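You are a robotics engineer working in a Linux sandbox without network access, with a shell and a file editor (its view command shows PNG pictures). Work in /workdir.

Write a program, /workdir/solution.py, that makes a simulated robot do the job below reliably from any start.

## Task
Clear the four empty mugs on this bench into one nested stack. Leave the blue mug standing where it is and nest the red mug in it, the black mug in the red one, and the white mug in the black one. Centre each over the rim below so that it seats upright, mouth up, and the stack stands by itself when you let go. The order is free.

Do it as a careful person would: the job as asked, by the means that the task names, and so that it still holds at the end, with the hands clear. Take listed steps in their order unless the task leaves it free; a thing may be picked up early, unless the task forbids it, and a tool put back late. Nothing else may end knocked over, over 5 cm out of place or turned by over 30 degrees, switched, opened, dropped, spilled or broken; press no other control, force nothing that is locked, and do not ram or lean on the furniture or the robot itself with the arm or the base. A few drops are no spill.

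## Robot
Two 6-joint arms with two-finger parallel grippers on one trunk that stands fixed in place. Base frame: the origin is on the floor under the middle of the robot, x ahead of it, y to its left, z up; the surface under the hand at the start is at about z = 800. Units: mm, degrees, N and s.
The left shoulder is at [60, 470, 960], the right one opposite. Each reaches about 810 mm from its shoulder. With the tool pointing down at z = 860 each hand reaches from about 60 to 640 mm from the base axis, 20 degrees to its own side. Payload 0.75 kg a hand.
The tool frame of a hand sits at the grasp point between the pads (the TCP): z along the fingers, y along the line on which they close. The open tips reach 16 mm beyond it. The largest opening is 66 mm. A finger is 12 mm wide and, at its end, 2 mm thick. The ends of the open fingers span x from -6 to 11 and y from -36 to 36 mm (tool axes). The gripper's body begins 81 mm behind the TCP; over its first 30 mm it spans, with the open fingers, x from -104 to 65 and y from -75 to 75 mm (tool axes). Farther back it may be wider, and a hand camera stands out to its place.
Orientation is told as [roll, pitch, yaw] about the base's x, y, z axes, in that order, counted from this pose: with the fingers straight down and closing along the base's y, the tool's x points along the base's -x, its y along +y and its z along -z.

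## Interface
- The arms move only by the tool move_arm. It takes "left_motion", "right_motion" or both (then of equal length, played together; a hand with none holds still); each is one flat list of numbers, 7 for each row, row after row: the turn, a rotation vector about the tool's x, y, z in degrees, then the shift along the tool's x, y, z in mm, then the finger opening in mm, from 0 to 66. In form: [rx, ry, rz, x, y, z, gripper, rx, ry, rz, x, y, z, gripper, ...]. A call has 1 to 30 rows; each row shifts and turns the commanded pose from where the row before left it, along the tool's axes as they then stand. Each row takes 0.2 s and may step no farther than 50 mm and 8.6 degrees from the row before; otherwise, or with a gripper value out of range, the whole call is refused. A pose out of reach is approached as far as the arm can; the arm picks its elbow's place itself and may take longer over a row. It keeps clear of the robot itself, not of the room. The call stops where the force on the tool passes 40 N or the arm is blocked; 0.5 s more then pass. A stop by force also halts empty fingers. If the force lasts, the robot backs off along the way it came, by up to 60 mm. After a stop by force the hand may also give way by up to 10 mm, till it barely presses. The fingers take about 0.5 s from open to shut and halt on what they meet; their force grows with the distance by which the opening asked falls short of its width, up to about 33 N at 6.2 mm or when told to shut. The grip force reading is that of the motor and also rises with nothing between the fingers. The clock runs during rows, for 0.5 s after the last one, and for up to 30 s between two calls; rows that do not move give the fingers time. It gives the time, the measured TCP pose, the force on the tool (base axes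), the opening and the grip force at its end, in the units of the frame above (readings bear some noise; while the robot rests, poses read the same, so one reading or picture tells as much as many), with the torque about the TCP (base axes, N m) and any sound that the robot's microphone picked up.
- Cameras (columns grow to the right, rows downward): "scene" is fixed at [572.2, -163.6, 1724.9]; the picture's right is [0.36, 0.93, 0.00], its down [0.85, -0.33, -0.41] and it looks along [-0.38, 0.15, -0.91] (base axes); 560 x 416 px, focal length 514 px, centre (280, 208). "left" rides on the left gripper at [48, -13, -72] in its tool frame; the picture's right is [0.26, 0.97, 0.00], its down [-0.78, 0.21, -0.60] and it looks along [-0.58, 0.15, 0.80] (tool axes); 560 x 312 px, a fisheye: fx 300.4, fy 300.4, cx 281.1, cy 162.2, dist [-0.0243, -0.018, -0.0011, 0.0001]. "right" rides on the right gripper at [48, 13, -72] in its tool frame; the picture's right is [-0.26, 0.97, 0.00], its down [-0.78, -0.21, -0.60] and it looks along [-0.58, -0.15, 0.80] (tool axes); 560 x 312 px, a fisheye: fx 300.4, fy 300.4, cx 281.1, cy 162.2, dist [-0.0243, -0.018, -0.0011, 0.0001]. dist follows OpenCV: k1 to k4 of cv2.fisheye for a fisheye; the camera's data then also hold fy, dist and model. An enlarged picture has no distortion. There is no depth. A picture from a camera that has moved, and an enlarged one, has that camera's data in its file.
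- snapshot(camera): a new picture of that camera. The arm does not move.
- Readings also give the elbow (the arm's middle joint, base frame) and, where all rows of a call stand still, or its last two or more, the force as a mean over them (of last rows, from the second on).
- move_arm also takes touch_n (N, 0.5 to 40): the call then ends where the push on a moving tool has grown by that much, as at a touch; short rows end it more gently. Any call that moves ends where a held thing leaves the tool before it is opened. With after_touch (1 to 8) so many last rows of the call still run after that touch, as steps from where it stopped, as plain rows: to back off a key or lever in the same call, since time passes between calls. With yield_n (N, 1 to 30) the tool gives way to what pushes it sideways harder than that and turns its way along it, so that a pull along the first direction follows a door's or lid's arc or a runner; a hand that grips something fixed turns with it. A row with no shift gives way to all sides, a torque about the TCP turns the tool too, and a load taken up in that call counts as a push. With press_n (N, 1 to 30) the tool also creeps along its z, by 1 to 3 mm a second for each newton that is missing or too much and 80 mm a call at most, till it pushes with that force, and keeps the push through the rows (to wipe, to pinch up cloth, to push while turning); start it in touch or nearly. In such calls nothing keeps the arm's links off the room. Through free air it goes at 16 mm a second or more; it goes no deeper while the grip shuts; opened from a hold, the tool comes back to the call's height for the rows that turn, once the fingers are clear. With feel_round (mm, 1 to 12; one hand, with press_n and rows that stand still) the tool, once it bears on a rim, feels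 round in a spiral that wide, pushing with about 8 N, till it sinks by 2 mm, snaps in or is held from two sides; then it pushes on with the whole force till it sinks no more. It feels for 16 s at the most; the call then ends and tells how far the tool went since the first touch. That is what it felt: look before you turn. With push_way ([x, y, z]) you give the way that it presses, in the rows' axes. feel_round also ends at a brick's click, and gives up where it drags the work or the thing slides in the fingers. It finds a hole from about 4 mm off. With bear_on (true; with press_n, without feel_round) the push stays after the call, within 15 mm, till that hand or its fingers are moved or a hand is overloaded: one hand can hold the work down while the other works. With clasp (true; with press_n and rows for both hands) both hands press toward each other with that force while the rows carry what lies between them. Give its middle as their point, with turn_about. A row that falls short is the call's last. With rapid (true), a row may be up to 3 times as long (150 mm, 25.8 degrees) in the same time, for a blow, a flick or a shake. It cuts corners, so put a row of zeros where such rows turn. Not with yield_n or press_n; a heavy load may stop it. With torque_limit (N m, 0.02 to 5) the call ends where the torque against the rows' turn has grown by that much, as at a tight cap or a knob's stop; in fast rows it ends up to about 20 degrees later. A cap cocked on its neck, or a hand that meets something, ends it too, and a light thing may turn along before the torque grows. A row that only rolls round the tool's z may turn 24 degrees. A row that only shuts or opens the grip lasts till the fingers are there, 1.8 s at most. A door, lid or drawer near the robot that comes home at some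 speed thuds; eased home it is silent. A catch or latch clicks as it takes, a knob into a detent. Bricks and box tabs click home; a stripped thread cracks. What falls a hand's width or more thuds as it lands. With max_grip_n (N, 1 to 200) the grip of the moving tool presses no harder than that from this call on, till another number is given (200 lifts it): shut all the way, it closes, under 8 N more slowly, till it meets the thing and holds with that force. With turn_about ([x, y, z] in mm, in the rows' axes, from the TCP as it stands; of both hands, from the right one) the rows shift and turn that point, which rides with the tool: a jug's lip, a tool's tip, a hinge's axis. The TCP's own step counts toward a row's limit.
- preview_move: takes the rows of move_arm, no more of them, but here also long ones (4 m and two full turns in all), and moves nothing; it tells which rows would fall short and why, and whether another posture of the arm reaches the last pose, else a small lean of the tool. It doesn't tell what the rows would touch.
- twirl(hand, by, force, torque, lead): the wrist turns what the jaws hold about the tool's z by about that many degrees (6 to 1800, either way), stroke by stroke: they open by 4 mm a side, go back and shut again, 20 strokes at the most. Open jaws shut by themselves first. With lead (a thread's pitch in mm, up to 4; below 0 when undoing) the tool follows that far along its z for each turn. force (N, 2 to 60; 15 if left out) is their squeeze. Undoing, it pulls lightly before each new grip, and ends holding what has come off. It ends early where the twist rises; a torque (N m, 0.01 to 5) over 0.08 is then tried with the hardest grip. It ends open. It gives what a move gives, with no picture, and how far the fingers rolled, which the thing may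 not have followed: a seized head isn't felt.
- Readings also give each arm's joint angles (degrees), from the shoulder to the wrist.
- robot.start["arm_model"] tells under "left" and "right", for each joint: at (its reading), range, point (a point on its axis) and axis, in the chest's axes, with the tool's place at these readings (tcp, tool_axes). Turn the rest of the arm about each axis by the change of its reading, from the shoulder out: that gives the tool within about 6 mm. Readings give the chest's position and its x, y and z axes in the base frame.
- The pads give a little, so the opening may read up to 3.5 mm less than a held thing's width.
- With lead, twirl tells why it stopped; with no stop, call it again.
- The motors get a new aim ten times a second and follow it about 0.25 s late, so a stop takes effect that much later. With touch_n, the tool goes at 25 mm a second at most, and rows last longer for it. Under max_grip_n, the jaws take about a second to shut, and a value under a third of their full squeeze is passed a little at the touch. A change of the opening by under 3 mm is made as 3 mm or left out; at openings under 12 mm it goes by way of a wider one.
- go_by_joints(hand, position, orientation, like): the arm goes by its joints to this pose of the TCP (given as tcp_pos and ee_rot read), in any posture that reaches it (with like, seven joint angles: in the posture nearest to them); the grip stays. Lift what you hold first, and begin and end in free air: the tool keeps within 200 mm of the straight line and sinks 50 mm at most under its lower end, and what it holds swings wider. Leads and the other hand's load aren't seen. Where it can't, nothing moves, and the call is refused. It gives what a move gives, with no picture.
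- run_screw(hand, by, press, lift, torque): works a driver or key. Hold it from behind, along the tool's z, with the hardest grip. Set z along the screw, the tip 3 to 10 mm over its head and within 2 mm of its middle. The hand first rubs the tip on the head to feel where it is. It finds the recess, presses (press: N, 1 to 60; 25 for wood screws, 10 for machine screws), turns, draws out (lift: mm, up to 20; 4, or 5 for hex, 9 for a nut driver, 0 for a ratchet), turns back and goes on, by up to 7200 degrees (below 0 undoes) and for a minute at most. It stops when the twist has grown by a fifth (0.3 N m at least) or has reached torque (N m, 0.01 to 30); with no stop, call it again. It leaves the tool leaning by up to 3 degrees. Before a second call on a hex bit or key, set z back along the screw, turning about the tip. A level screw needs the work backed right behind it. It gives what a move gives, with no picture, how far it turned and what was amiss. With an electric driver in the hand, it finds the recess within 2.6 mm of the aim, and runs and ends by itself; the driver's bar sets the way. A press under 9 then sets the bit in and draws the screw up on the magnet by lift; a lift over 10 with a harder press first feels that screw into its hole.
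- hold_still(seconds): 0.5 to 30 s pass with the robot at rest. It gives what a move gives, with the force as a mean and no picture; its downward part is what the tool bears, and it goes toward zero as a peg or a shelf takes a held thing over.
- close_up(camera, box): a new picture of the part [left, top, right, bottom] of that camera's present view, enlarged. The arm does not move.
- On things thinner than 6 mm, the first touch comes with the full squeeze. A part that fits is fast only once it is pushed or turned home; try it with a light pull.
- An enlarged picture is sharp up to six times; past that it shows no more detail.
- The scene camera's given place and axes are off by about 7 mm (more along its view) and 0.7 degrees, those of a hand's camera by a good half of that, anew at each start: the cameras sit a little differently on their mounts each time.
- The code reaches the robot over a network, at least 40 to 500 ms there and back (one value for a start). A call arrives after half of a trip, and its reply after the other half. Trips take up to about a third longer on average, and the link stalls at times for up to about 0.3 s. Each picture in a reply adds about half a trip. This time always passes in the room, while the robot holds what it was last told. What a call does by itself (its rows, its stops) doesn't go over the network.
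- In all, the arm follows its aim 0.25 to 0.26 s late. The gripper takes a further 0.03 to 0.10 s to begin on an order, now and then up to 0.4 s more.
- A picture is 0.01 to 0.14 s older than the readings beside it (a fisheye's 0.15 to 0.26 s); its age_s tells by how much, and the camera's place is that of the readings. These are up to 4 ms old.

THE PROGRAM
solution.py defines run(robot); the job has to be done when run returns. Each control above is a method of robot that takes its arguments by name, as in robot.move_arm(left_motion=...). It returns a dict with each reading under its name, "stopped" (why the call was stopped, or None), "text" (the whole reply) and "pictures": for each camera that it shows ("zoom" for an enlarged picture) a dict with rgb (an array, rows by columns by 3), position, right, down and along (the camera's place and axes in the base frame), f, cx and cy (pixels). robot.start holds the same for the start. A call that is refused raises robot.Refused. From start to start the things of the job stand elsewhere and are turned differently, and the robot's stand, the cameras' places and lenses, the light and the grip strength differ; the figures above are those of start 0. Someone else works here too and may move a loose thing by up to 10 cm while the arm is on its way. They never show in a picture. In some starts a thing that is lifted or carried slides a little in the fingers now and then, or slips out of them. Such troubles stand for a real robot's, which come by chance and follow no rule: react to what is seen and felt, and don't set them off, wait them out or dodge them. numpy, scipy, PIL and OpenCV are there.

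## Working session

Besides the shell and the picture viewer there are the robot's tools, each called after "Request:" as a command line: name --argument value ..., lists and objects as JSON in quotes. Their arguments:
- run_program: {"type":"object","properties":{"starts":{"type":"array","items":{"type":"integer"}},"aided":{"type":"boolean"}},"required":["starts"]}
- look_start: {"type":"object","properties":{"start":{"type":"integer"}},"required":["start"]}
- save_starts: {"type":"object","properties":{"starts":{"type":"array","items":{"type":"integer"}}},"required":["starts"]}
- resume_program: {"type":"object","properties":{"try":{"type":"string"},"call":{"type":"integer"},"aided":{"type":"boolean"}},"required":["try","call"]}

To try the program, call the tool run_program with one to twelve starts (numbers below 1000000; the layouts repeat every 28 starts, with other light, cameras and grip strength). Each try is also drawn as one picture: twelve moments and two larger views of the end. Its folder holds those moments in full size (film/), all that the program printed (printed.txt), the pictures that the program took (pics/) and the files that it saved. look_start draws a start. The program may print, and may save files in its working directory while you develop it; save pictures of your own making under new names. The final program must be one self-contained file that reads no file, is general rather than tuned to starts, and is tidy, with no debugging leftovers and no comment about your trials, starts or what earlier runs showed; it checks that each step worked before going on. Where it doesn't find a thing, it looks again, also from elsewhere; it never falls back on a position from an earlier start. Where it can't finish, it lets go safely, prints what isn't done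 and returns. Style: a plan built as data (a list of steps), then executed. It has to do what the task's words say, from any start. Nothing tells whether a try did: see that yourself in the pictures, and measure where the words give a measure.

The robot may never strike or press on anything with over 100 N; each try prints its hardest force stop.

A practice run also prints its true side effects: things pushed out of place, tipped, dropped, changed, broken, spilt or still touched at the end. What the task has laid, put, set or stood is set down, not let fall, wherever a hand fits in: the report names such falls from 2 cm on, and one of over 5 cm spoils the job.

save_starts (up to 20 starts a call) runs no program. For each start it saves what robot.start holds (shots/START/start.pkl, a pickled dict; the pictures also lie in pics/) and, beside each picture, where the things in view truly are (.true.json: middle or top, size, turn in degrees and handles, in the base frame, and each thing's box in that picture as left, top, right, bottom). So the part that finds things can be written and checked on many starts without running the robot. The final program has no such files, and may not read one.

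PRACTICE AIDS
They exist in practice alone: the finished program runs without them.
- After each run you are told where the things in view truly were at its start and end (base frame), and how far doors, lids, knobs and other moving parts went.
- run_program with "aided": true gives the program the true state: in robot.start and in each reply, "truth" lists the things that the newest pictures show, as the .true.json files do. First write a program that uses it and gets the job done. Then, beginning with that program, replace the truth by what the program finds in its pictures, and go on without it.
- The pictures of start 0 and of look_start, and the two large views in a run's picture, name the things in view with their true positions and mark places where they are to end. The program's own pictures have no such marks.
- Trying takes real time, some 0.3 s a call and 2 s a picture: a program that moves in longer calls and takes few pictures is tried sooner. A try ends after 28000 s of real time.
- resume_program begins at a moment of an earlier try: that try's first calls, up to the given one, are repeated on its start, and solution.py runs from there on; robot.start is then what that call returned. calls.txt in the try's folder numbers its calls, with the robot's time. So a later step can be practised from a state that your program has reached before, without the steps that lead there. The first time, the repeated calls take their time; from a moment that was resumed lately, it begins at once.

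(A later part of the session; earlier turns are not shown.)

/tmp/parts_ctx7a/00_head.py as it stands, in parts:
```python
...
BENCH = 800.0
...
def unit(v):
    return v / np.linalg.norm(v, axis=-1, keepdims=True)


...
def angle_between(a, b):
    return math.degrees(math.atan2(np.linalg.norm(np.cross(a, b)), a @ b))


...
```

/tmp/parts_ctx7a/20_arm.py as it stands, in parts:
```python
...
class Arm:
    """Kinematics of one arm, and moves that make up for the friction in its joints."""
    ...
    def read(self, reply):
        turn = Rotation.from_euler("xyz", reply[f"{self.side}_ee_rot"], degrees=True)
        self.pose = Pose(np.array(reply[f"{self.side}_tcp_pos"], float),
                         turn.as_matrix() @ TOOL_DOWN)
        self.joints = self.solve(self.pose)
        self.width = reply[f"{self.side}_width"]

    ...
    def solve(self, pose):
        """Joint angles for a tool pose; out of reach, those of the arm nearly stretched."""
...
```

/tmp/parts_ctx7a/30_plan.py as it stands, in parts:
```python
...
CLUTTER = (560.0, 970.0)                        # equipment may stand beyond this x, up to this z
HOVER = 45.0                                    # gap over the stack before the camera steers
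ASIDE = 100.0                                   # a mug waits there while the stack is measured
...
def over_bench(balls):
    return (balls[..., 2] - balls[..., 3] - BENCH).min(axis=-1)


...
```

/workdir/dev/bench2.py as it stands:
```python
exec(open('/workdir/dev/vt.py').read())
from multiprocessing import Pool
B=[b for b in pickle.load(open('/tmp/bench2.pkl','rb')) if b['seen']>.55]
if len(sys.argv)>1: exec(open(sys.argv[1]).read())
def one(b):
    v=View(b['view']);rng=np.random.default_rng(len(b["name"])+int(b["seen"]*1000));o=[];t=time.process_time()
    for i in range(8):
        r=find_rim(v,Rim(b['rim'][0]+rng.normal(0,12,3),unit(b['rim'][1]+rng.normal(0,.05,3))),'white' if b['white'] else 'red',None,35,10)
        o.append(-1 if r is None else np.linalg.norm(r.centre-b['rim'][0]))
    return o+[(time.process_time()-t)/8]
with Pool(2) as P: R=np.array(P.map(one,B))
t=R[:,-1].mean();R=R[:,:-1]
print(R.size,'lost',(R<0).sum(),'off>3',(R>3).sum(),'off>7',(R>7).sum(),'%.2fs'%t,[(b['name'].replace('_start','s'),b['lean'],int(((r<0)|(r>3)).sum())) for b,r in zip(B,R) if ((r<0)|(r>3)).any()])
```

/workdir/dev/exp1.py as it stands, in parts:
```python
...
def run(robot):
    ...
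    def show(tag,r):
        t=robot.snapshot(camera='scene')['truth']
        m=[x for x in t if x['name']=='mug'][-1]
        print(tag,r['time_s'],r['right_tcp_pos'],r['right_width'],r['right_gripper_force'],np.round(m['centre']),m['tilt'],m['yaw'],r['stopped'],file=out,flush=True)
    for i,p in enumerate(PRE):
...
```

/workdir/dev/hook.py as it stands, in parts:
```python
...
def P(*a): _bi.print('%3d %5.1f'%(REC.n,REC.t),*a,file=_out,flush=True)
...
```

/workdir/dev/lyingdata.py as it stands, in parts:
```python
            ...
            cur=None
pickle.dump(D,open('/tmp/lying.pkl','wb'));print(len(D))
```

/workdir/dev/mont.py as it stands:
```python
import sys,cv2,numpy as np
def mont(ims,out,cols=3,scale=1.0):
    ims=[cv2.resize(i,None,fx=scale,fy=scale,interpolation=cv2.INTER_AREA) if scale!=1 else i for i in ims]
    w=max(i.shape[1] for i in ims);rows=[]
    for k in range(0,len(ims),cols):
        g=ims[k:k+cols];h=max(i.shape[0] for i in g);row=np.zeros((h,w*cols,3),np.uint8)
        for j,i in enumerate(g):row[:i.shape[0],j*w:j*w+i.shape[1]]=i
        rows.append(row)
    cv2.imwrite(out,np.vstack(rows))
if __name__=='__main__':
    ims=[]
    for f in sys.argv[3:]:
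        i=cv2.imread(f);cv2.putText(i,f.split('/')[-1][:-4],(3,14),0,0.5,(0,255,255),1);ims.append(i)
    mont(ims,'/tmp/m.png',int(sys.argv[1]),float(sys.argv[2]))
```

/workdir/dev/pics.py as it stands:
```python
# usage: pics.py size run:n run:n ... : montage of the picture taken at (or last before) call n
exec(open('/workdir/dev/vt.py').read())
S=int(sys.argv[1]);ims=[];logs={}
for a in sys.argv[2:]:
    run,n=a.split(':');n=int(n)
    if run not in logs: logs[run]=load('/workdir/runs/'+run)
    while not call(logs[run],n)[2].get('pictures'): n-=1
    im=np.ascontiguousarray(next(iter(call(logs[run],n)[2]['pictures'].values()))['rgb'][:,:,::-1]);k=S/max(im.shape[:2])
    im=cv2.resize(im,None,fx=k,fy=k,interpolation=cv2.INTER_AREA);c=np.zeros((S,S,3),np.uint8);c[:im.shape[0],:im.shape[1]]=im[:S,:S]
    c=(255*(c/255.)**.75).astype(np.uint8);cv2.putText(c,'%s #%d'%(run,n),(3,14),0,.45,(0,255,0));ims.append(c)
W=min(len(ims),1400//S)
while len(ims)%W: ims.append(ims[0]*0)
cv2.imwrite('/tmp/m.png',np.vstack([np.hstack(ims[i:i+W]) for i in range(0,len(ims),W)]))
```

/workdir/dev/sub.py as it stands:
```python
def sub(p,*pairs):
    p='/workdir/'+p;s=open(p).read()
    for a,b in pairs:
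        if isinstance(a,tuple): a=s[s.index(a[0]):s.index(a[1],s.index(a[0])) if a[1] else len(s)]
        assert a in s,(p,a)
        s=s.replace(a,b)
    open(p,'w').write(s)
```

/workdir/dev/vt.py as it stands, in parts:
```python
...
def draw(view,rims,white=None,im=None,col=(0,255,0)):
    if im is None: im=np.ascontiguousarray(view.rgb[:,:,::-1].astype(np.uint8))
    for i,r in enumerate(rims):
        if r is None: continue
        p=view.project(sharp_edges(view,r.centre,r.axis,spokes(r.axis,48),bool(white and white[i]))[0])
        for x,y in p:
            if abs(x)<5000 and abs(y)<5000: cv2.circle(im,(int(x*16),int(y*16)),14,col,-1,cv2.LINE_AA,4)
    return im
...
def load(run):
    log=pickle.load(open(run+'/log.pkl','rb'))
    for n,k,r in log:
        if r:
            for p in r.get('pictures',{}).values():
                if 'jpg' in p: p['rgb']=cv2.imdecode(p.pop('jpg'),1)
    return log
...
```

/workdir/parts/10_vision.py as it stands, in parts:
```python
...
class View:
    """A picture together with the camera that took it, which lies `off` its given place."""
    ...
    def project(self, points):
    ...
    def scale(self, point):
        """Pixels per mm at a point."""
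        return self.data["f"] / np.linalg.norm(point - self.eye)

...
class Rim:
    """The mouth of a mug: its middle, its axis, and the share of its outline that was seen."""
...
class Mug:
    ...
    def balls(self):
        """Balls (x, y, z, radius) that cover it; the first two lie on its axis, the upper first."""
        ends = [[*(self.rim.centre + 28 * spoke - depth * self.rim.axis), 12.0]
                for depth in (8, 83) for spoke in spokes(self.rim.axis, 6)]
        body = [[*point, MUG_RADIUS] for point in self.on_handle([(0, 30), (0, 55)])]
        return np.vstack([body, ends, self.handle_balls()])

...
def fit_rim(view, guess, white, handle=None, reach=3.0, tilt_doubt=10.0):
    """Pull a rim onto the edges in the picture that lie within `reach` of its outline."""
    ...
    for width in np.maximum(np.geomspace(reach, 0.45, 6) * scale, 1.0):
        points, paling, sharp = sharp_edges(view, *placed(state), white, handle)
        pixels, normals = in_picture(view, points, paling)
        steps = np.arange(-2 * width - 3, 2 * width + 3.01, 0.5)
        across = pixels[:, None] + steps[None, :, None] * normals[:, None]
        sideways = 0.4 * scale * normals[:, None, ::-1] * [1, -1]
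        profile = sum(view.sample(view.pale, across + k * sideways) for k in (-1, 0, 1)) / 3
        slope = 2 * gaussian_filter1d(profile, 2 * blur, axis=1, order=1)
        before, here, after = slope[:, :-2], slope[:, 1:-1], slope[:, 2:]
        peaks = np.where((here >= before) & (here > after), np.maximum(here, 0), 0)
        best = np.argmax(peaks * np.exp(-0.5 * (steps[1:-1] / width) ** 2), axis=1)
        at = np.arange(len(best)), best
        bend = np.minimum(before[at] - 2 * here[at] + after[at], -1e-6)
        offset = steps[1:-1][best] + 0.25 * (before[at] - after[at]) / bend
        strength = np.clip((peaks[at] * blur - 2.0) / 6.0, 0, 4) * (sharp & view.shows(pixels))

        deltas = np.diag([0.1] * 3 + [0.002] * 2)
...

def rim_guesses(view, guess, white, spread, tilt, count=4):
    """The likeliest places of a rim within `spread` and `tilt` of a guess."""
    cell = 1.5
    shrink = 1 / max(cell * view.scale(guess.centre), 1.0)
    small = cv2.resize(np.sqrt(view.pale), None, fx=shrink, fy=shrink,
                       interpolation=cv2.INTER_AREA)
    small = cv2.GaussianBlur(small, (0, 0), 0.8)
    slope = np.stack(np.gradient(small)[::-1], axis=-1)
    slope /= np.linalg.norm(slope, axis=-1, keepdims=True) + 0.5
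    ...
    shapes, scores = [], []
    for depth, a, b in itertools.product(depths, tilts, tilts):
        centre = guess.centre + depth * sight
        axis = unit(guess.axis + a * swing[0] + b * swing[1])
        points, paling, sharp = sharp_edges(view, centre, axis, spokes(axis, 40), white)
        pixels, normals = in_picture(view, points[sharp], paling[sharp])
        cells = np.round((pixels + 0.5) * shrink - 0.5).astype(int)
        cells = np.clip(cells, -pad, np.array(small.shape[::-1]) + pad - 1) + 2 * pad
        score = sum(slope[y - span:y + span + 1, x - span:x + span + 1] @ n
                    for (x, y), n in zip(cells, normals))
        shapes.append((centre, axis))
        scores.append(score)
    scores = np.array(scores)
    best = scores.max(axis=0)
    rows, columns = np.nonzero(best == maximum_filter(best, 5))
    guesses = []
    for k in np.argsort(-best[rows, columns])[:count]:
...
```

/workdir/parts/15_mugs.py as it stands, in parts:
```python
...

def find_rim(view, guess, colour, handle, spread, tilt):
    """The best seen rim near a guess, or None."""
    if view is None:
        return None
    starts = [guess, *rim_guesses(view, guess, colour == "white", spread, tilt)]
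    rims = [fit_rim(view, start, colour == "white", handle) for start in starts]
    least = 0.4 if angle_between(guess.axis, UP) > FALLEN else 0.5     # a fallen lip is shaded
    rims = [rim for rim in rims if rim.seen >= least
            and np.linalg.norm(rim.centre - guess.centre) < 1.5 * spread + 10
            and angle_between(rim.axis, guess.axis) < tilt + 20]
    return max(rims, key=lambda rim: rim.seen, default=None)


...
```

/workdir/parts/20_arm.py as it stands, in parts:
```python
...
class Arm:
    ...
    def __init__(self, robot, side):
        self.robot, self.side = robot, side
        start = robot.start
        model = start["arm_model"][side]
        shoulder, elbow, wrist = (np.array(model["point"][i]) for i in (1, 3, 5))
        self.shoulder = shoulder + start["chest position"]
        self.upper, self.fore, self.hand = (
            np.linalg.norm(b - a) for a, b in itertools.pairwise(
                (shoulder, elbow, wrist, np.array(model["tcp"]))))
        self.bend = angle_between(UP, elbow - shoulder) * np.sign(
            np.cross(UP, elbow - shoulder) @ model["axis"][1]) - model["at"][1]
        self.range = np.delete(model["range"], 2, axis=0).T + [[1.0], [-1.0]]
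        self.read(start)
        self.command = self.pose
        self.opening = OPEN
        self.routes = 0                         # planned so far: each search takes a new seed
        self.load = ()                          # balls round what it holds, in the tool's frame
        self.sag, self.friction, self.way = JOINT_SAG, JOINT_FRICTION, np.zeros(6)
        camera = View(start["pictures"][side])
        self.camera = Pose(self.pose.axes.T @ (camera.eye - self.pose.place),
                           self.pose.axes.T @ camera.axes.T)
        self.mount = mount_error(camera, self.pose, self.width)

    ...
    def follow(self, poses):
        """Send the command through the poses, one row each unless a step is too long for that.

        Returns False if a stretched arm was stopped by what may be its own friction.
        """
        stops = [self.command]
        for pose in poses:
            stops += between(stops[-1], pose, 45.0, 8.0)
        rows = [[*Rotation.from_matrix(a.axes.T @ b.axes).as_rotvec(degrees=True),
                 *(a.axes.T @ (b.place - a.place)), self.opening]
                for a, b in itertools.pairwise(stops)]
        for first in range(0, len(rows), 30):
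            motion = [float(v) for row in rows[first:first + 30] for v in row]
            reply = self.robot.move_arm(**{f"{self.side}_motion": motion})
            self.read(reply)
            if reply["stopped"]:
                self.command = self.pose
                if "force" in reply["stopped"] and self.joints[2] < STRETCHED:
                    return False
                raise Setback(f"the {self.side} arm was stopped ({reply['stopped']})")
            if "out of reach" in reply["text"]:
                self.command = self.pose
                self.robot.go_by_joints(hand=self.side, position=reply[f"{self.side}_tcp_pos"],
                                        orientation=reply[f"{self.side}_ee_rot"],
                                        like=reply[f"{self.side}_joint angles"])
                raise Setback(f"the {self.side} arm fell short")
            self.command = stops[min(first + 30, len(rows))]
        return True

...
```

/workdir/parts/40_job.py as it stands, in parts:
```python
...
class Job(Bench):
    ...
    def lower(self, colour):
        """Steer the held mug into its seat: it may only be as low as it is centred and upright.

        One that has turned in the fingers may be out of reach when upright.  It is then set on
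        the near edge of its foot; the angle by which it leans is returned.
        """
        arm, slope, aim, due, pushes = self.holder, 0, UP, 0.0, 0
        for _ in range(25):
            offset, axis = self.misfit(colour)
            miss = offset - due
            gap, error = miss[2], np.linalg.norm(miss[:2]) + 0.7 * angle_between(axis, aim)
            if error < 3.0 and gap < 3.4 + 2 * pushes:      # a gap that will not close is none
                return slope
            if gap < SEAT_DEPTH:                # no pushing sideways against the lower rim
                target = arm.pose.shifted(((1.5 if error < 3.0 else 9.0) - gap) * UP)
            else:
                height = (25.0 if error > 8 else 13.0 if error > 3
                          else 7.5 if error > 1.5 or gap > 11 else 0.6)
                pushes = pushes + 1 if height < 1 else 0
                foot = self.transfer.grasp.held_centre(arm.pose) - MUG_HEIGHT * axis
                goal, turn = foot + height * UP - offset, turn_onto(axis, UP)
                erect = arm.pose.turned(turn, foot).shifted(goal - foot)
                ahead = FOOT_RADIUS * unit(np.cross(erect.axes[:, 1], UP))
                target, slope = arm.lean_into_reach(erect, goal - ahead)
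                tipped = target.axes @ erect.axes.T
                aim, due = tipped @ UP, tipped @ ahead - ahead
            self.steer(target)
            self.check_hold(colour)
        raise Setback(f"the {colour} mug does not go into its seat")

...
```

```bash
cd /workdir && cat > /tmp/t.py <<'E'
exec(open('/workdir/dev/vt.py').read())
L=load('runs/031_start14')
calls=[e for e in L[1:] if not e[0].startswith('note')]
for n,e in enumerate(calls,1):
    t=e[2].get('text','')
    if 'out of reach' in t and n<200: 
        i=t.index('out of reach');print(n,t[max(0,i-200):i+250].replace('\n',' '),e[2]['right_joint angles'],e[2]['right_elbow'],e[2]['right_tcp_pos'],'\n')
print(L[0][2]['arm_model']['right']['range'])
E
python3 /tmp/t.py; grep -A30 "231 384.1 SETBACK" runs/031_start0/dbg.txt | cut -c1-150 | head -24; python3 dev/pics.py 560 031_start0:234 031_start5:178 031_start14:57 031_start0:120
```

```text
83 4.6, 5.7] right_moment: [-0.22, -0.3, -0.22] right_width: 42.0 right_gripper_force: 0.1 right_joint angles: [91.3, 12.8, 0.0, 146.8, -60.0, 74.8, -88.2] right_elbow: [57.1, -345.0, 1239.0] right hand out of reach, approached as far as the arm can: row 3 (row 3: the arm would meet the robot's body; short by 5.0 mm and 0.0 degrees) right joints allow a turn about the tool's z of: [20.0, 0.0] chest position: [0.0, 0.3, 959.9] chest axes: [[1.0, 0.0, [91.3, 12.8, 0.0, 146.8, -60.0, 74.8, -88.2] [57.1, -345.0, 1239.0] [223.5, -309.2, 875.6] 

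112 .3, 6.3] right_moment: [-0.27, -0.25, -0.18] right_width: 42.0 right_gripper_force: 0.1 right_joint angles: [87.1, 13.8, 0.0, 141.8, -52.5, 76.0, -95.7] right_elbow: [67.1, -341.0, 1237.0] right hand out of reach, approached as far as the arm can: row 5 (row 5: the arm would meet the robot's body; short by 5.0 mm and 0.0 degrees) right joints allow a turn about the tool's z of: [30.0, -80.0] chest position: [0.0, 0.3, 959.9] chest axes: [[1.0, 0. [87.1, 13.8, 0.0, 141.8, -52.5, 76.0, -95.7] [67.1, -341.0, 1237.0] [221.8, -312.1, 871.3] 

136  6.1, 5.1] right_moment: [-0.14, -0.3, -0.2] right_width: 42.0 right_gripper_force: 0.1 right_joint angles: [98.3, 18.0, 0.0, 145.4, -61.5, 84.4, -83.5] right_elbow: [37.9, -322.0, 1227.0] right hand out of reach, approached as far as the arm can: row 23 (row 23: the arm would meet the robot's body; short by 6.0 mm and 4.0 degrees) right joints allow a turn about the tool's z of: [10.0, 0.0] chest position: [0.0, 0.3, 959.9] chest axes: [[1.0, 0. [98.3, 18.0, 0.0, 145.4, -61.5, 84.4, -83.5] [37.9, -322.0, 1227.0] [211.1, -296.5, 893.5] 

159 6.1, 6.8] right_moment: [-0.17, -0.32, -0.17] right_width: 42.0 right_gripper_force: 0.1 right_joint angles: [98.0, 17.8, 0.0, 146.5, -61.0, 84.6, 92.6] right_elbow: [38.9, -322.9, 1227.1] right hand out of reach, approached as far as the arm can: row 30 (row 30: the arm would meet the robot's body; short by 8.0 mm and 5.0 degrees) right joints allow a turn about the tool's z of: [80.0, -10.0] chest position: [0.0, 0.3, 959.9] chest axes: [[1.0,  [98.0, 17.8, 0.0, 146.5, -61.0, 84.6, 92.6] [38.9, -322.9, 1227.1] [212.2, -305.3, 894.6] 

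[[-175.0, 175.0], [-104.0, 70.0], [0.0, 0.0], [2.0, 178.0], [-175.0, 175.0], [-105.0, 126.0], [-175.0, 175.0]]
231 384.1 SETBACK practice drop tcp [ 501.1 -224.5  888.5] w60.3 F[-3.  1. -7.]
239 392.2 ring scene blue [342.4 -91.8 976.7] 0.42
240 392.2 ring scene white [ 229.2  253.9 1181.9] 0.08
241 392.2 ring scene black [ 355.6 -210.9 1062.7] 0.41
242 392.2 rest [ 483.7 -168.4  839. ] 90.0 -79.0 0.4672635793685913 
243 392.2 rest [ 484.2 -168.5  839. ] 90.0 -78.0 0.4676631689071655 
244 392.2 rest [496.2 -78.  839. ] 90.0 -176.00000000000003 0.2441704273223877 
245 392.2 rest [ 484.6 -168.6  839. ] 90.0 -78.0 0.45699405670166016 
248 404.9 ring left blue [311.3 -77.5 891.7] 1.00
249 404.9 ring left red [365.8  82.3 885.5] 1.00
250 404.9 ring left white [ 778.7 -518.   796.1] 0.24
251 404.9 ring left white [ 591.9 -559.8  920.9] 0.23
252 404.9 ring left white [ 581.  -511.4  922.9] 0.15
253 404.9 ring left white [ 473.3 -216.1 1064.5] 0.21
254 404.9 ring left white [ 456.4 -202.7 1070.2] 0.21
255 404.9 ring left white [ 463.5 -351.7  999.9] 0.26
256 404.9 ring left white [ 492.8 -400.4  979.3] 0.24
257 404.9 ring left white [ 446.9 -315.6 1015.9] 0.18
258 404.9 ring left white [ 607.7 -369.  1006.4] 0.19
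259 404.9 ring left white [ 534.1 -457.3  966.4] 0.18
262 412.1 ring left white [ 280.8 -219.1  892.9] 0.90
263 412.1 ring left red [365.8  84.8 883.8] 1.00
264 412.1 ring left blue [311.2 -75.5 888.4] 1.00
265 412.1 ring left white [ 810.9 -338.8  823.7] 0.17
```

View /tmp/m.png

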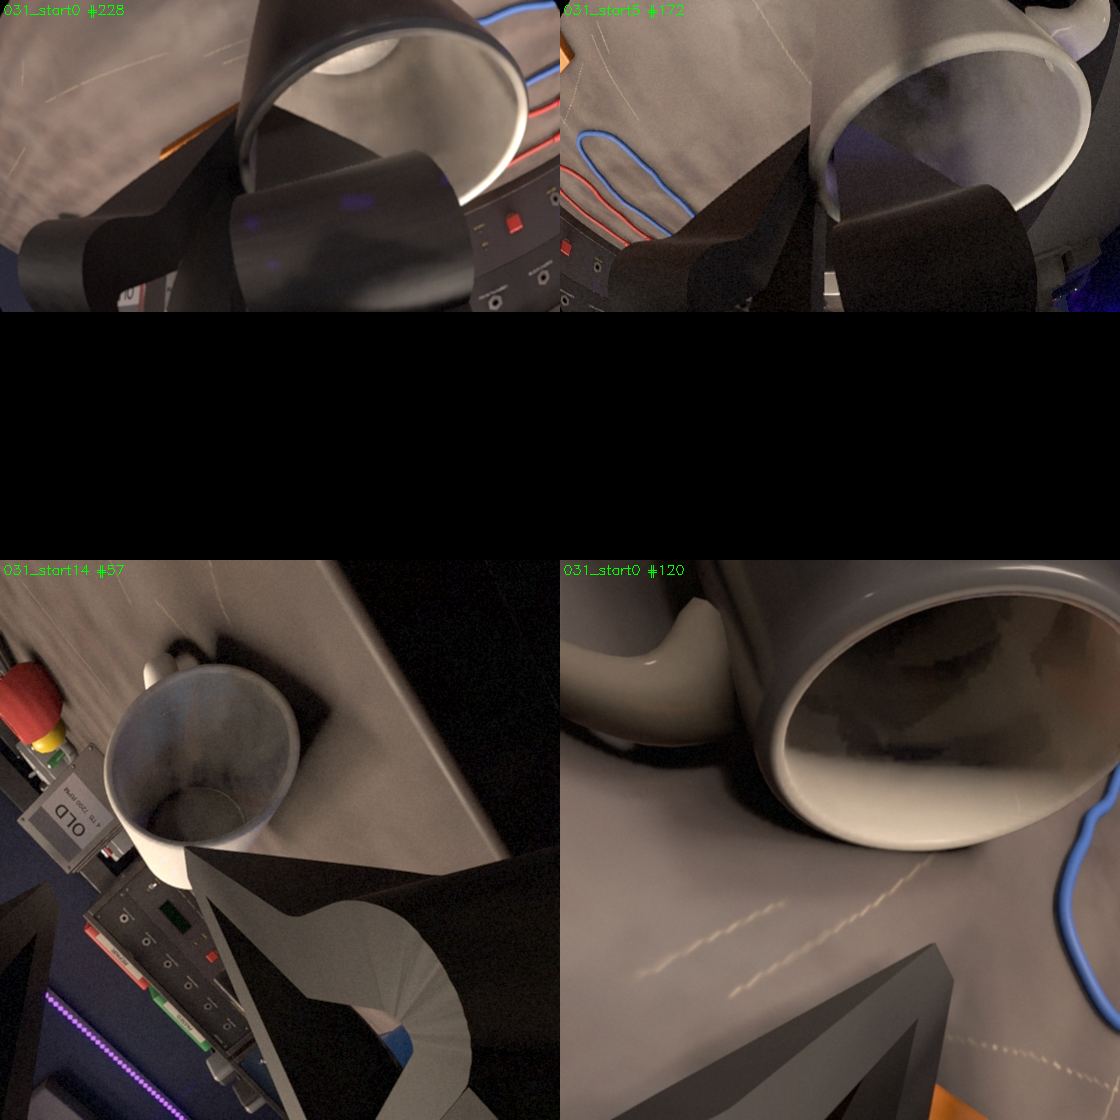

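```bash
cd /workdir && ls runs/031_start14/film | head -20; python3 -c "
from PIL import Image
im=Image.open('runs/031_start14/film.png');print(im.size);w,h=im.size
im.crop((0,int(h*.55),w,h)).resize((1200,int(1200*h*.45/w))).save('/tmp/m.png')"
```

```text
00_0s.png
01_39s.png
02_65s.png
03_102s.png
04_142s.png
05_226s.png
06_268s.png
07_383s.png
08_475s.png
09_592s.png
10_684s.png
11_740s.png
(1280, 1000)
```

View /tmp/m.png

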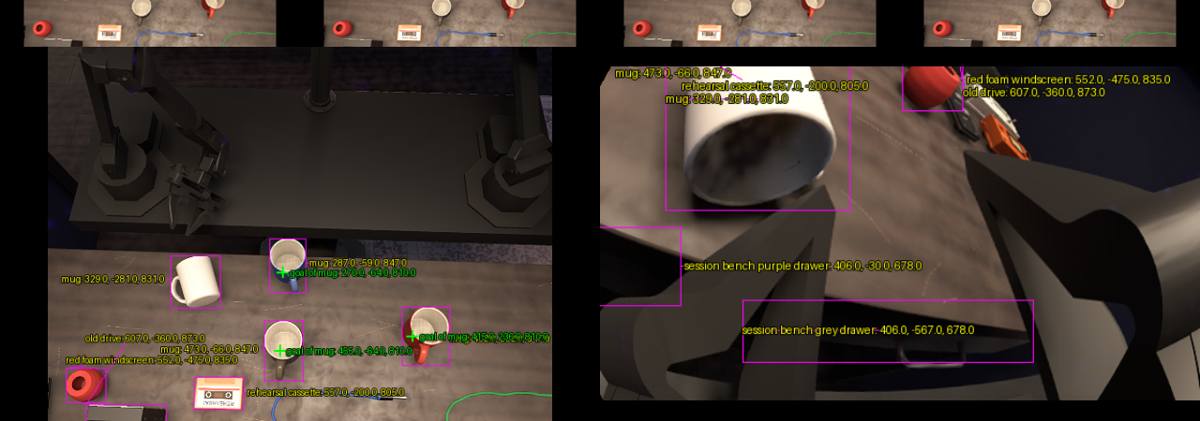

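```bash
cd /workdir && cat > /tmp/t.py <<'E'
exec(open('/workdir/dev/vt.py').read())
import os,re
class R: pass
for d in sorted(glob.glob('runs/0[23]*_start*')):
    if not os.path.exists(d+'/dbg.txt') or 'fell short' not in open(d+'/dbg.txt').read(): continue
    L=load(d);r=R();r.start=L[0][2];arms={s:Arm(r,s) for s in ('left','right')}
    calls=[e for e in L[1:] if not e[0].startswith('note')]
    for n,e in enumerate(calls,1):
        t=e[2].get('text','')
        if 'out of reach' in t:
            s=re.search(r'(\w+) hand out of reach',t)[1];a=arms[s];a.read(e[2]);b=a.balls(a.joints,a.width)
            low=b[:,2]-b[:,3];m=b[:,0]-b[:,3]<200
            k=np.argmin(np.where(m,low,1e4));print(d[5:],n,re.search(r'\(row \d+: ([^;]*)',t[t.index('out of reach'):])[1],b[k].round(),low[k].round(),a.joints.round())
L=load('runs/031_start14');v=View(L[0][2]['pictures']['scene']);im=np.ascontiguousarray((255*(v.rgb[:,:,::-1]/255)**.5).astype(np.uint8));im=cv2.resize(im,None,fx=2,fy=2)
for x in (-150,150,180,210):
    for y in range(-600,601,50):
        p=v.project(np.array([x,y,833.]))*2+.5;cv2.circle(im,tuple(p.astype(int)),2,(0,255,0),-1)
cv2.imwrite('/tmp/m.png',im[:560])
E
python3 /tmp/t.py
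```

```text
024_start5 71 joint 6 at its end (1 is at the shoulder) [177. 186. 932.  20.] 912.0 [-73.  -5. 151. 123.  40. 175.]
024_start5 74 joint 6 at its end (1 is at the shoulder) [220. 237. 940.  24.] 916.0 [-74.  -6. 151. 122.  39. 175.]
031_start14 83 the arm would meet the robot's body [ 158. -266.  866.   24.] 842.0 [ 91.  13. 147. -60.  75. -88.]
031_start14 112 the arm would meet the robot's body [ 163. -260.  865.   24.] 841.0 [ 87.  14. 142. -52.  76. -96.]
031_start14 136 the arm would meet the robot's body [ 109. -245.  872.   30.] 842.0 [ 98.  18. 145. -61.  84. -83.]
031_start14 159 the arm would meet the robot's body [ 110. -255.  871.   30.] 841.0 [ 98.  18. 147. -61.  85.  93.]
031_start14 205 the arm would meet the robot's body [ 158. -288.  897.   24.] 873.0 [ 92.   4. 150. -53.  81. -82.]
031_start14 234 the arm would meet the robot's body [ 165. -262.  865.   24.] 841.0 [ 86.  14. 142. -53.  76. -96.]
031_start14 256 the arm would meet the robot's body [ 102. -253.  897.   30.] 867.0 [100.  11. 146. -52.  87. -78.]
031_start14 279 the arm would meet the robot's body [ 102. -234.  873.   30.] 843.0 [ 98.  18. 141. -56.  85.  87.]
031_start14 308 the arm would meet the robot's body [ 167. -263.  865.   24.] 841.0 [ 86.  14. 142. -53.  76. -96.]
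031_start14 332 the arm would meet the robot's body [  98. -234.  874.   30.] 844.0 [ 99.  18. 141. -54.  85. -90.]
031_start14 356 the arm would meet the robot's body [ 111. -249.  886.   30.] 856.0 [ 98.  14. 146. -56.  85. -79.]
```

View /tmp/m.png

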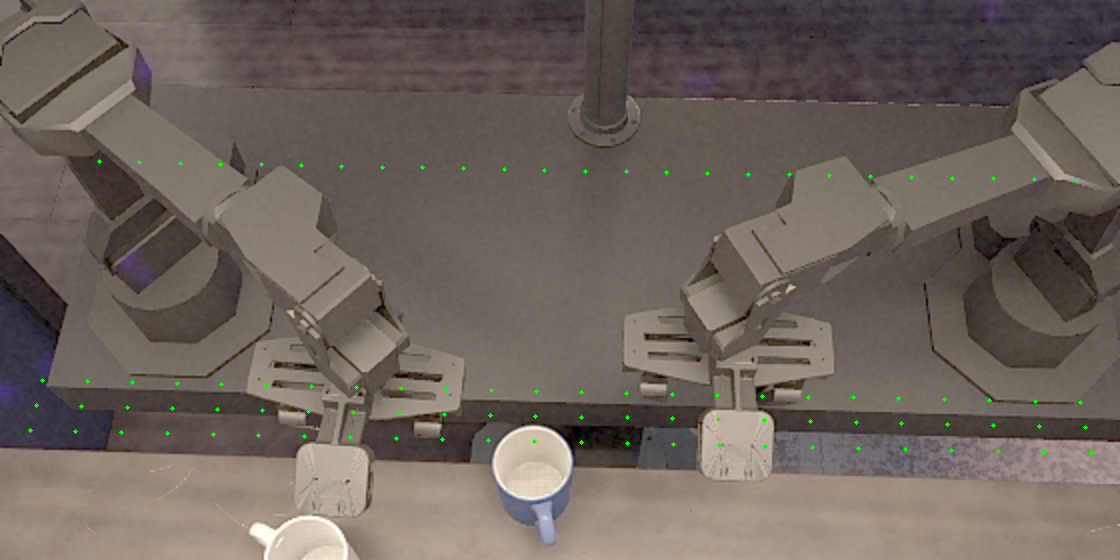

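```bash
cd /workdir && cat > /tmp/e.py <<'E'
exec(open('/workdir/dev/sub.py').read())
sub('parts/30_plan.py',
('''HOVER = 45.0 ''','''DECK = (170.0, 865.0)                           # the robot's own deck takes the room up to this x, z
HOVER = 45.0 '''),
('''    return (balls[..., 2] - balls[..., 3] - BENCH).min(axis=-1)
''','''    """The least gap from each set of balls down to the bench or to the robot's deck."""
    x, z = balls[..., 0] - balls[..., 3], balls[..., 2] - balls[..., 3]
    return np.minimum(z - BENCH, np.maximum(x - DECK[0], z - DECK[1])).min(axis=-1)
'''))
E
python3 /tmp/e.py; python3 dev/lyingdata.py; cat > dev/lyingtest2.py <<'E'
exec(open('/workdir/dev/vt.py').read())
from multiprocessing import Pool
if len(sys.argv)>1: exec(open(sys.argv[1]).read())
D=pickle.load(open('/tmp/lying.pkl','rb'))
def one(d):
    run,n,c,z,ce,ax,h=d
    v=View(z);out=[];R=[]
    for k in range(4):
        rng=np.random.default_rng(k);g=Rim(ce+rng.normal(0,7,3),unit(ax+rng.normal(0,.05,3)))
        rs=[fit_rim(v,s,c=='white',h) for s in [g,*rim_guesses(v,g,c=='white',35.,10.)]]
        rs=[r for r in rs if angle_between(r.axis,g.axis)<30] or [Rim(ce,ax)]
        R.append(max(rs,key=lambda r:r.seen))
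    b=max(R,key=lambda r:r.seen)
    im=draw(v,[b],[c=='white']);p=v.project(ce).astype(int);W=int(75*v.scale(ce));im=cv2.copyMakeBorder(im,W,W,W,W,0)[p[1]:p[1]+2*W,p[0]:p[0]+2*W]
    im=cv2.resize(im,(220,220),interpolation=cv2.INTER_AREA);cv2.putText(im,'%s %d'%(run[1:3],n),(3,14),0,.5,(0,255,255))
    return '%s %3d %-5s %s d%s a%d spread %.0f'%(run[:3],n,c,' '.join('%.2f'%r.seen for r in R),(b.centre-ce).round().astype(int),angle_between(b.axis,ax),max(np.linalg.norm(r.centre-b.centre) for r in R)),im
with Pool(2) as P: O=P.map(one,D)
print('\n'.join(o[0] for o in O));ims=[o[1] for o in O]
while len(ims)%6: ims.append(ims[0]*0)
cv2.imwrite('/tmp/m.png',np.vstack([np.hstack(ims[i:i+6]) for i in range(0,len(ims),6)]))
E
python3 dev/lyingtest2.py > /tmp/old.txt; cat > /tmp/v1.py <<'E'
s=open('/workdir/parts/10_vision.py').read()
s=s.replace("        before, here, after = slope","        slope = np.abs(slope)\n        before, here, after = slope").replace("score = sum(slope[y - span:y + span + 1, x - span:x + span + 1] @ n","score = sum((slope[y - span:y + span + 1, x - span:x + span + 1] @ n)**2")
exec(s)
E
python3 dev/lyingtest2.py /tmp/v1.py > /tmp/new.txt; paste -d'|' /tmp/old.txt <(cut -c14- /tmp/new.txt) | sed 's/spread/s/g'
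```

```text
28
024  60 red   0.64 0.65 0.64 0.52 d[-1  8 13] a3 s 9| 0.94 0.94 0.92 0.86 d[ 0  8 13] a4 s 0
024  34 red   0.67 0.69 0.67 0.67 d[ 2 -2 10] a1 s 0| 0.66 0.67 0.67 0.69 d[ 1 -3  9] a0 s 4
026  43 red   0.61 0.61 0.63 0.61 d[ 2 23  2] a3 s 2| 0.65 0.69 0.66 0.67 d[ 3 25  0] a4 s 0
026 114 red   0.44 0.56 0.45 0.39 d[ 6 10 -1] a3 s 22| 0.51 0.51 0.51 0.49 d[ 6  9 -1] a2 s 0
026  38 red   0.78 0.78 0.78 0.77 d[  1 -11   3] a3 s 0| 0.72 0.70 0.72 0.71 d[  3 -11   0] a1 s 0
026 116 red   0.62 0.60 0.60 0.60 d[-9 -9  5] a2 s 2| 0.69 0.70 0.67 0.69 d[-13  -9   7] a3 s 0
029 137 white 0.19 0.20 0.21 0.22 d[ 4 17  4] a12 s 9| 0.20 0.22 0.26 0.24 d[6 7 5] a8 s 49
029 158 white 0.28 0.25 0.24 0.28 d[0 5 6] a7 s 34| 0.53 0.33 0.28 0.28 d[-2  7  5] a5 s 10
029 179 white 0.26 0.38 0.23 0.35 d[10 14  6] a9 s 23| 0.24 0.31 0.26 0.17 d[13 13  2] a12 s 30
030 191 white 0.49 0.48 0.49 0.48 d[4 2 3] a2 s 0| 0.60 0.59 0.59 0.59 d[4 2 3] a2 s 0
030 165 white 0.52 0.51 0.51 0.56 d[18  0  1] a3 s 0| 0.50 0.44 0.61 0.51 d[17  7  0] a12 s 7
030 202 white 0.60 0.62 0.62 0.62 d[15 -2  0] a1 s 0| 0.60 0.60 0.61 0.59 d[15 -2  0] a1 s 0
030 252 white 0.42 0.40 0.39 0.46 d[ 4  1 -9] a22 s 7| 0.35 0.41 0.58 0.44 d[ 2  2 -9] a15 s 8
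031  42 white 0.75 0.74 0.75 0.76 d[-9 -9 -2] a2 s 0| 0.73 0.73 0.74 0.73 d[-9 -9 -2] a2 s 0
031 117 black 0.52 0.53 0.60 0.60 d[-6 -5 -1] a2 s 55| 0.74 0.74 0.74 0.72 d[-6 -5 -2] a2 s 0
031 139 black 0.65 0.65 0.66 0.56 d[-6 -5 -2] a1 s 5| 0.67 0.67 0.67 0.62 d[-5 -6 -2] a2 s 5
031  57 white 0.31 0.27 0.35 0.34 d[ -9 -24 -12] a7 s 20| 0.31 0.29 0.31 0.33 d[-15 -27 -14] a13 s 20
031  79 white 0.52 0.53 0.52 0.51 d[ -5 -17  -7] a4 s 0| 0.66 0.68 0.67 0.66 d[ -5 -17  -7] a4 s 0
031 108 white 0.69 0.69 0.69 0.69 d[ -3 -12  -9] a4 s 0| 0.85 0.86 0.85 0.85 d[ -3 -12  -9] a4 s 0
031 183 white 0.13 0.28 0.35 0.60 d[ -7 -15 -13] a4 s 23| 0.47 0.46 0.48 0.30 d[ -8 -13 -12] a7 s 9
031 230 white 0.70 0.70 0.70 0.70 d[-3 -5 -9] a4 s 0| 0.86 0.85 0.84 0.84 d[-3 -5 -9] a4 s 0
031 304 white 0.62 0.61 0.62 0.62 d[-3  1 -9] a4 s 0| 0.76 0.75 0.78 0.78 d[-3  1 -9] a4 s 0
031  43 white 0.60 0.60 0.57 0.60 d[ 24 -11  12] a3 s 3| 0.50 0.42 0.58 0.56 d[22  1  5] a15 s 11
031 115 black 0.53 0.53 0.53 0.53 d[ 4 13 12] a2 s 0| 0.60 0.59 0.59 0.59 d[5 9 7] a3 s 0
031  45 white 0.58 0.57 0.57 0.52 d[ 0 -1  2] a1 s 0| 0.53 0.58 0.40 0.35 d[ 1 -3  5] a5 s 8
031 117 black 0.62 0.62 0.62 0.72 d[ 2 -6  4] a1 s 2| 0.66 0.67 0.66 0.66 d[ 2 -5  2] a2 s 0
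031 203 white 0.54 0.53 0.56 0.56 d[ 3 -5  1] a3 s 0| 0.54 0.52 0.60 0.40 d[ 4 -5  1] a2 s 8
031 291 black 0.44 0.81 0.81 0.81 d[-8  1 -8] a7 s 68| 0.69 0.69 0.69 0.40 d[-8  2 -9] a8 s 23
```

View /tmp/m.png

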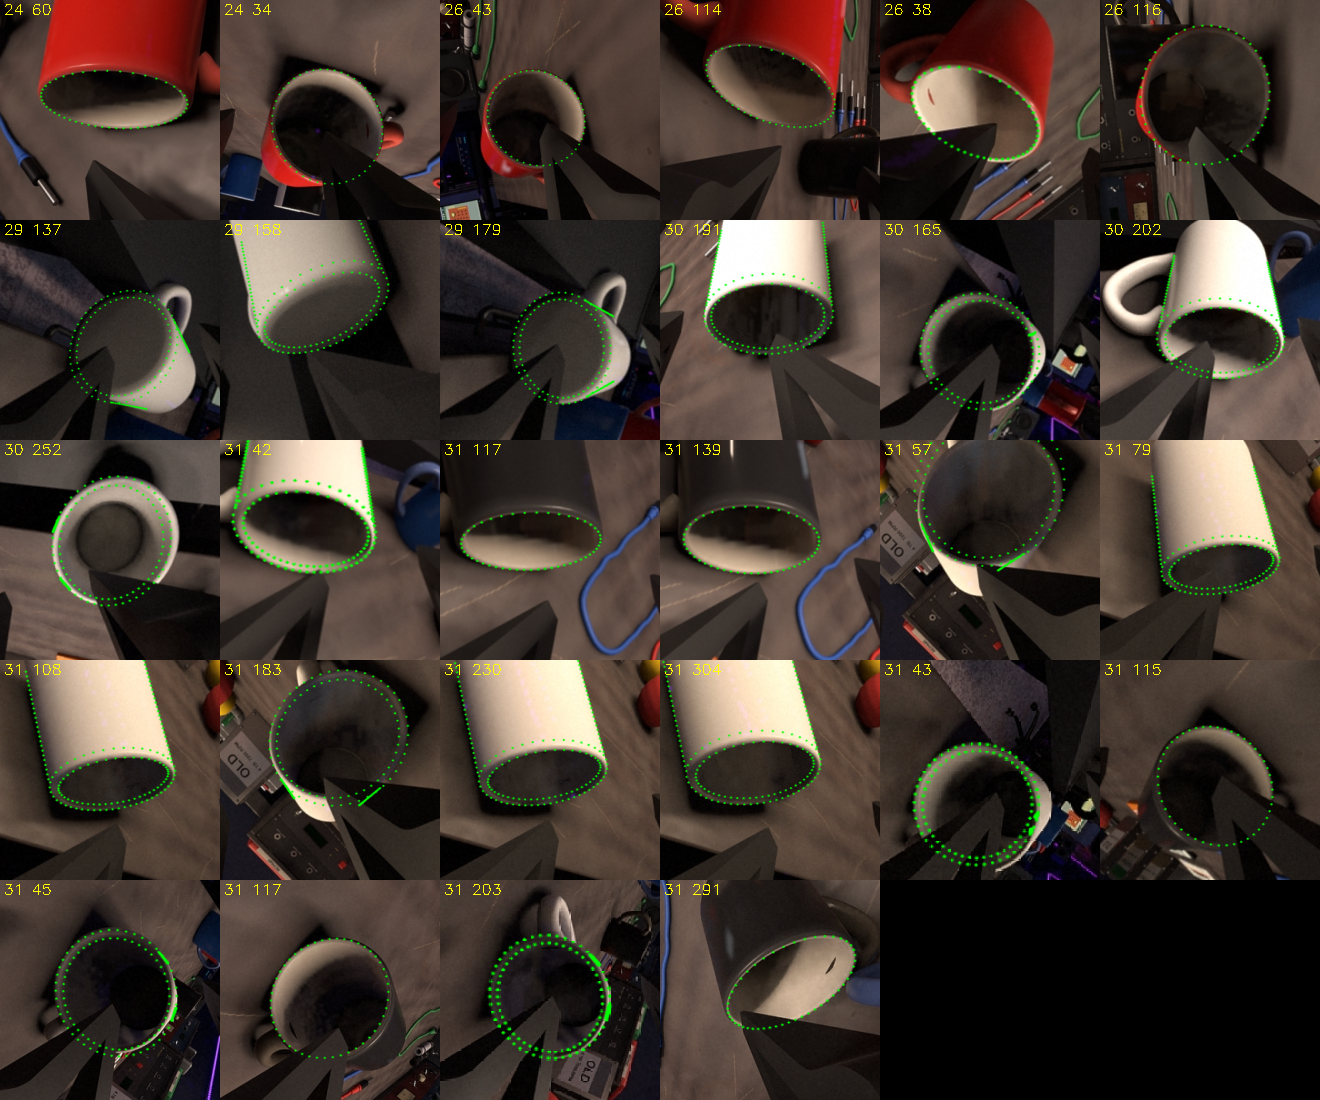

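```bash
cd /workdir && cat > /tmp/v1.py <<'E'
s=open('/workdir/parts/10_vision.py').read()
s=s.replace("score = sum(slope[y - span:y + span + 1, x - span:x + span + 1] @ n","score = sum((slope[y - span:y + span + 1, x - span:x + span + 1] @ n)**2")
exec(s)
_sq=rim_guesses
exec(open('/workdir/parts/10_vision.py').read());_lin=rim_guesses
def rim_guesses(*a): return _sq(*a,count=3)+_lin(*a,count=3)
E
cat > /tmp/v2.py <<'E'
s=open('/workdir/parts/10_vision.py').read()
s=s.replace("score = sum(slope[y - span:y + span + 1, x - span:x + span + 1] @ n","score = sum((lambda r:np.maximum(r,-0.6*r))(slope[y - span:y + span + 1, x - span:x + span + 1] @ n)")
exec(s)
E
python3 dev/lyingtest2.py /tmp/v1.py > /tmp/new.txt;python3 dev/lyingtest2.py /tmp/v2.py > /tmp/new2.txt; paste -d'|' <(cut -c1-33 /tmp/old.txt) <(cut -c14- /tmp/new.txt) <(cut -c14- /tmp/new2.txt) | sed 's/spread/s/g; s/d\[[^]]*\]//g; s/0\././g'; python3 dev/bench2.py /tmp/v2.py
```

```text
024  60 red   .64 .65 .64 .52| .64 .65 .64 .63  a3 s 0| .64 .65 .64 .65  a3 s 0
024  34 red   .67 .69 .67 .67| .67 .69 .67 .67  a1 s 0| .67 .67 .67 .67  a1 s 0
026  43 red   .61 .61 .63 .61| .61 .61 .63 .61  a3 s 2| .61 .61 .63 .61  a3 s 2
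026 114 red   .44 .56 .45 .39| .44 .46 .44 .44  a4 s 11| .44 .54 .44 .53  a3 s 1
026  38 red   .78 .78 .78 .77| .78 .78 .78 .77  a3 s 0| .78 .78 .78 .77  a3 s 0
026 116 red   .62 .60 .60 .60| .62 .60 .60 .60  a2 s 2| .62 .62 .62 .60  a1 s 2
029 137 white .19 .20 .21 .22| .19 .20 .21 .22  a12 s 9| .18 .20 .17 .22  a12 s 0
029 158 white .28 .25 .24 .28| .28 .27 .24 .28  a7 s 34| .28 .25 .24 .28  a7 s 34
029 179 white .26 .38 .23 .35| .26 .38 .23 .41  a10 s 26| .35 .23 .06 .41  a10 s 50
030 191 white .49 .48 .49 .48| .49 .48 .49 .48  a2 s 0| .49 .48 .49 .48  a2 s 0
030 165 white .52 .51 .51 .56| .52 .51 .57 .52  a7 s 4| .51 .51 .51 .56  a3 s 0
030 202 white .60 .62 .62 .62| .60 .60 .62 .62  a1 s 0| .60 .60 .58 .62  a1 s 0
030 252 white .42 .40 .39 .46| .42 .40 .44 .46  a22 s 7| .41 .47 .44 .38  a24 s 12
031  42 white .75 .74 .75 .76| .75 .74 .75 .74  a2 s 0| .74 .74 .75 .74  a2 s 0
031 117 black .52 .53 .60 .60| .60 .60 .60 .60  a2 s 2| .52 .60 .60 .53  a2 s 55
031 139 black .65 .65 .66 .56| .65 .65 .66 .56  a1 s 5| .65 .66 .65 .66  a1 s 0
031  57 white .31 .27 .35 .34| .31 .31 .35 .35  a7 s 5| .34 .27 .37 .35  a10 s 19
031  79 white .52 .53 .52 .51| .52 .53 .53 .52  a4 s 0| .52 .52 .52 .52  a4 s 0
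031 108 white .69 .69 .69 .69| .69 .69 .69 .69  a4 s 0| .69 .69 .69 .69  a4 s 0
031 183 white .13 .28 .35 .60| .38 .38 .35 .60  a4 s 2| .12 .38 .35 .60  a4 s 29
031 230 white .70 .70 .70 .70| .70 .70 .70 .70  a4 s 0| .70 .70 .69 .70  a4 s 0
031 304 white .62 .61 .62 .62| .61 .61 .63 .62  a4 s 0| .62 .61 .61 .61  a4 s 0
031  43 white .60 .60 .57 .60| .60 .60 .57 .60  a3 s 3| .60 .58 .57 .59  a3 s 3
031 115 black .53 .53 .53 .53| .53 .53 .53 .53  a2 s 0| .53 .53 .53 .53  a2 s 0
031  45 white .58 .57 .57 .52| .58 .57 .57 .56  a1 s 0| .58 .57 .57 .51  a1 s 4
031 117 black .62 .62 .62 .72| .62 .62 .62 .72  a1 s 2| .62 .62 .62 .62  a1 s 0
031 203 white .54 .53 .56 .56| .54 .56 .56 .57  a2 s 0| .54 .53 .56 .57  a2 s 0
031 291 black .44 .81 .81 .81| .81 .81 .81 .81  a7 s 0| .81 .44 .44 .81  a7 s 30
464 lost 8 off>3 0 off>7 0 0.25s [('013s10:108', 35.0, 1), ('013s10:146', 15.0, 1), ('013s16:118', 25.0, 1), ('013s4:99', 15.0, 1), ('014s10:199', 45.0, 1), ('014s21:75', 45.0, 1), ('014s21:113', 45.0, 1), ('014s4:99', 15.0, 1)]
```

```bash
cd /workdir && cat > /tmp/e.py <<'E'
exec(open('/workdir/dev/sub.py').read())
sub('parts/10_vision.py',
('spread, tilt, count=4):','spread, tilt):'),
(('        score = sum(slope[y - span',None),'''        rises = np.array([slope[y - span:y + span + 1, x - span:x + span + 1] @ n
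                          for (x, y), n in zip(cells, normals)])
        shapes.append((centre, axis))
        scores.append([rises.sum(axis=0), np.square(rises).sum(axis=0)])
    guesses = []
    for score in np.swapaxes(scores, 0, 1):     # the second also finds a mouth that is in shade
        best = score.max(axis=0)
        rows, columns = np.nonzero(best == maximum_filter(best, 5))
        for k in np.argsort(-best[rows, columns])[:3]:
            centre, axis = shapes[np.argmax(score[:, rows[k], columns[k]])]
            shift = np.linalg.solve(to_pixels.T, [columns[k] - span, rows[k] - span]) @ sides
            guesses.append(Rim(centre + shift, axis))
    return guesses


'''))
E
tail -5 parts/10_vision.py; python3 /tmp/e.py; tail -22 parts/10_vision.py; head -3 parts/15_mugs.py; python3 dev/bench2.py; grep -h " rest " runs/0*/dbg.txt | awk '{gsub(/[\[\]]/," ");print $7, int($9*20)/20}' | sort | uniq -c | awk '{printf "%s:%s:%s ",$2,$3,$1}'
```

```text
        shift = np.linalg.solve(to_pixels.T, [columns[k] - span, rows[k] - span]) @ sides
        guesses.append(Rim(centre + shift, axis))
    return guesses


    for depth, a, b in itertools.product(depths, tilts, tilts):
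        centre = guess.centre + depth * sight
        axis = unit(guess.axis + a * swing[0] + b * swing[1])
        points, paling, sharp = sharp_edges(view, centre, axis, spokes(axis, 40), white)
        pixels, normals = in_picture(view, points[sharp], paling[sharp])
        cells = np.round((pixels + 0.5) * shrink - 0.5).astype(int)
        cells = np.clip(cells, -pad, np.array(small.shape[::-1]) + pad - 1) + 2 * pad
        rises = np.array([slope[y - span:y + span + 1, x - span:x + span + 1] @ n
                          for (x, y), n in zip(cells, normals)])
        shapes.append((centre, axis))
        scores.append([rises.sum(axis=0), np.square(rises).sum(axis=0)])
    guesses = []
    for score in np.swapaxes(scores, 0, 1):     # the second also finds a mouth that is in shade
        best = score.max(axis=0)
        rows, columns = np.nonzero(best == maximum_filter(best, 5))
        for k in np.argsort(-best[rows, columns])[:3]:
            centre, axis = shapes[np.argmax(score[:, rows[k], columns[k]])]
            shift = np.linalg.solve(to_pixels.T, [columns[k] - span, rows[k] - span]) @ sides
            guesses.append(Rim(centre + shift, axis))
    return guesses


def colour_of(view, rim):
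    """The colour of the glaze round a rim, judged against the pale lining beside it."""
    rim = fit_rim(view, rim, white=False, tilt_doubt=1.0)
464 lost 7 off>3 0 off>7 0 0.32s [('013s10:108', 35.0, 1), ('013s10:146', 15.0, 1), ('013s16:118', 25.0, 1), ('013s4:99', 15.0, 1), ('014s21:75', 45.0, 2), ('014s21:113', 45.0, 1)]
0.0:0.05:3 0.0:0.1:5 0.0:0.15:12 0.0:0.2:23 0.0:0.3:10 0.0:0.35:8 0.0:0.4:26 0.0:0.45:19 0.0:0.5:45 0.0:0.55:107 0.0:0.6:48 0.0:0.65:39 0.0:0.7:39 0.0:0.75:32 0.0:0.8:25 0.0:0.85:6 43.0:0.1:21 43.0:0.15:68 43.0:0.2:65 43.0:0.25:62 43.0:0.3:40 43.0:0.35:20 43.0:0.4:43 43.0:0.45:35 43.0:0.5:63 43.0:0.55:94 43.0:0.6:40 43.0:0.65:3 43.0:0.7:14 43.0:0.75:1 43.0:0.85:7 90.0:0.05:2 90.0:0.1:39 90.0:0.15:104 90.0:0.2:78 90.0:0.25:102 90.0:0.3:38 90.0:0.35:14 90.0:0.4:35 90.0:0.45:70 90.0:0.5:123 90.0:0.55:43 90.0:0.6:13 90.0:0.65:2 90.0:0.7:14 90.0:0.75:15 90.0:0.8:147 90.0:0.85:176 90.0:0.9:7 
```

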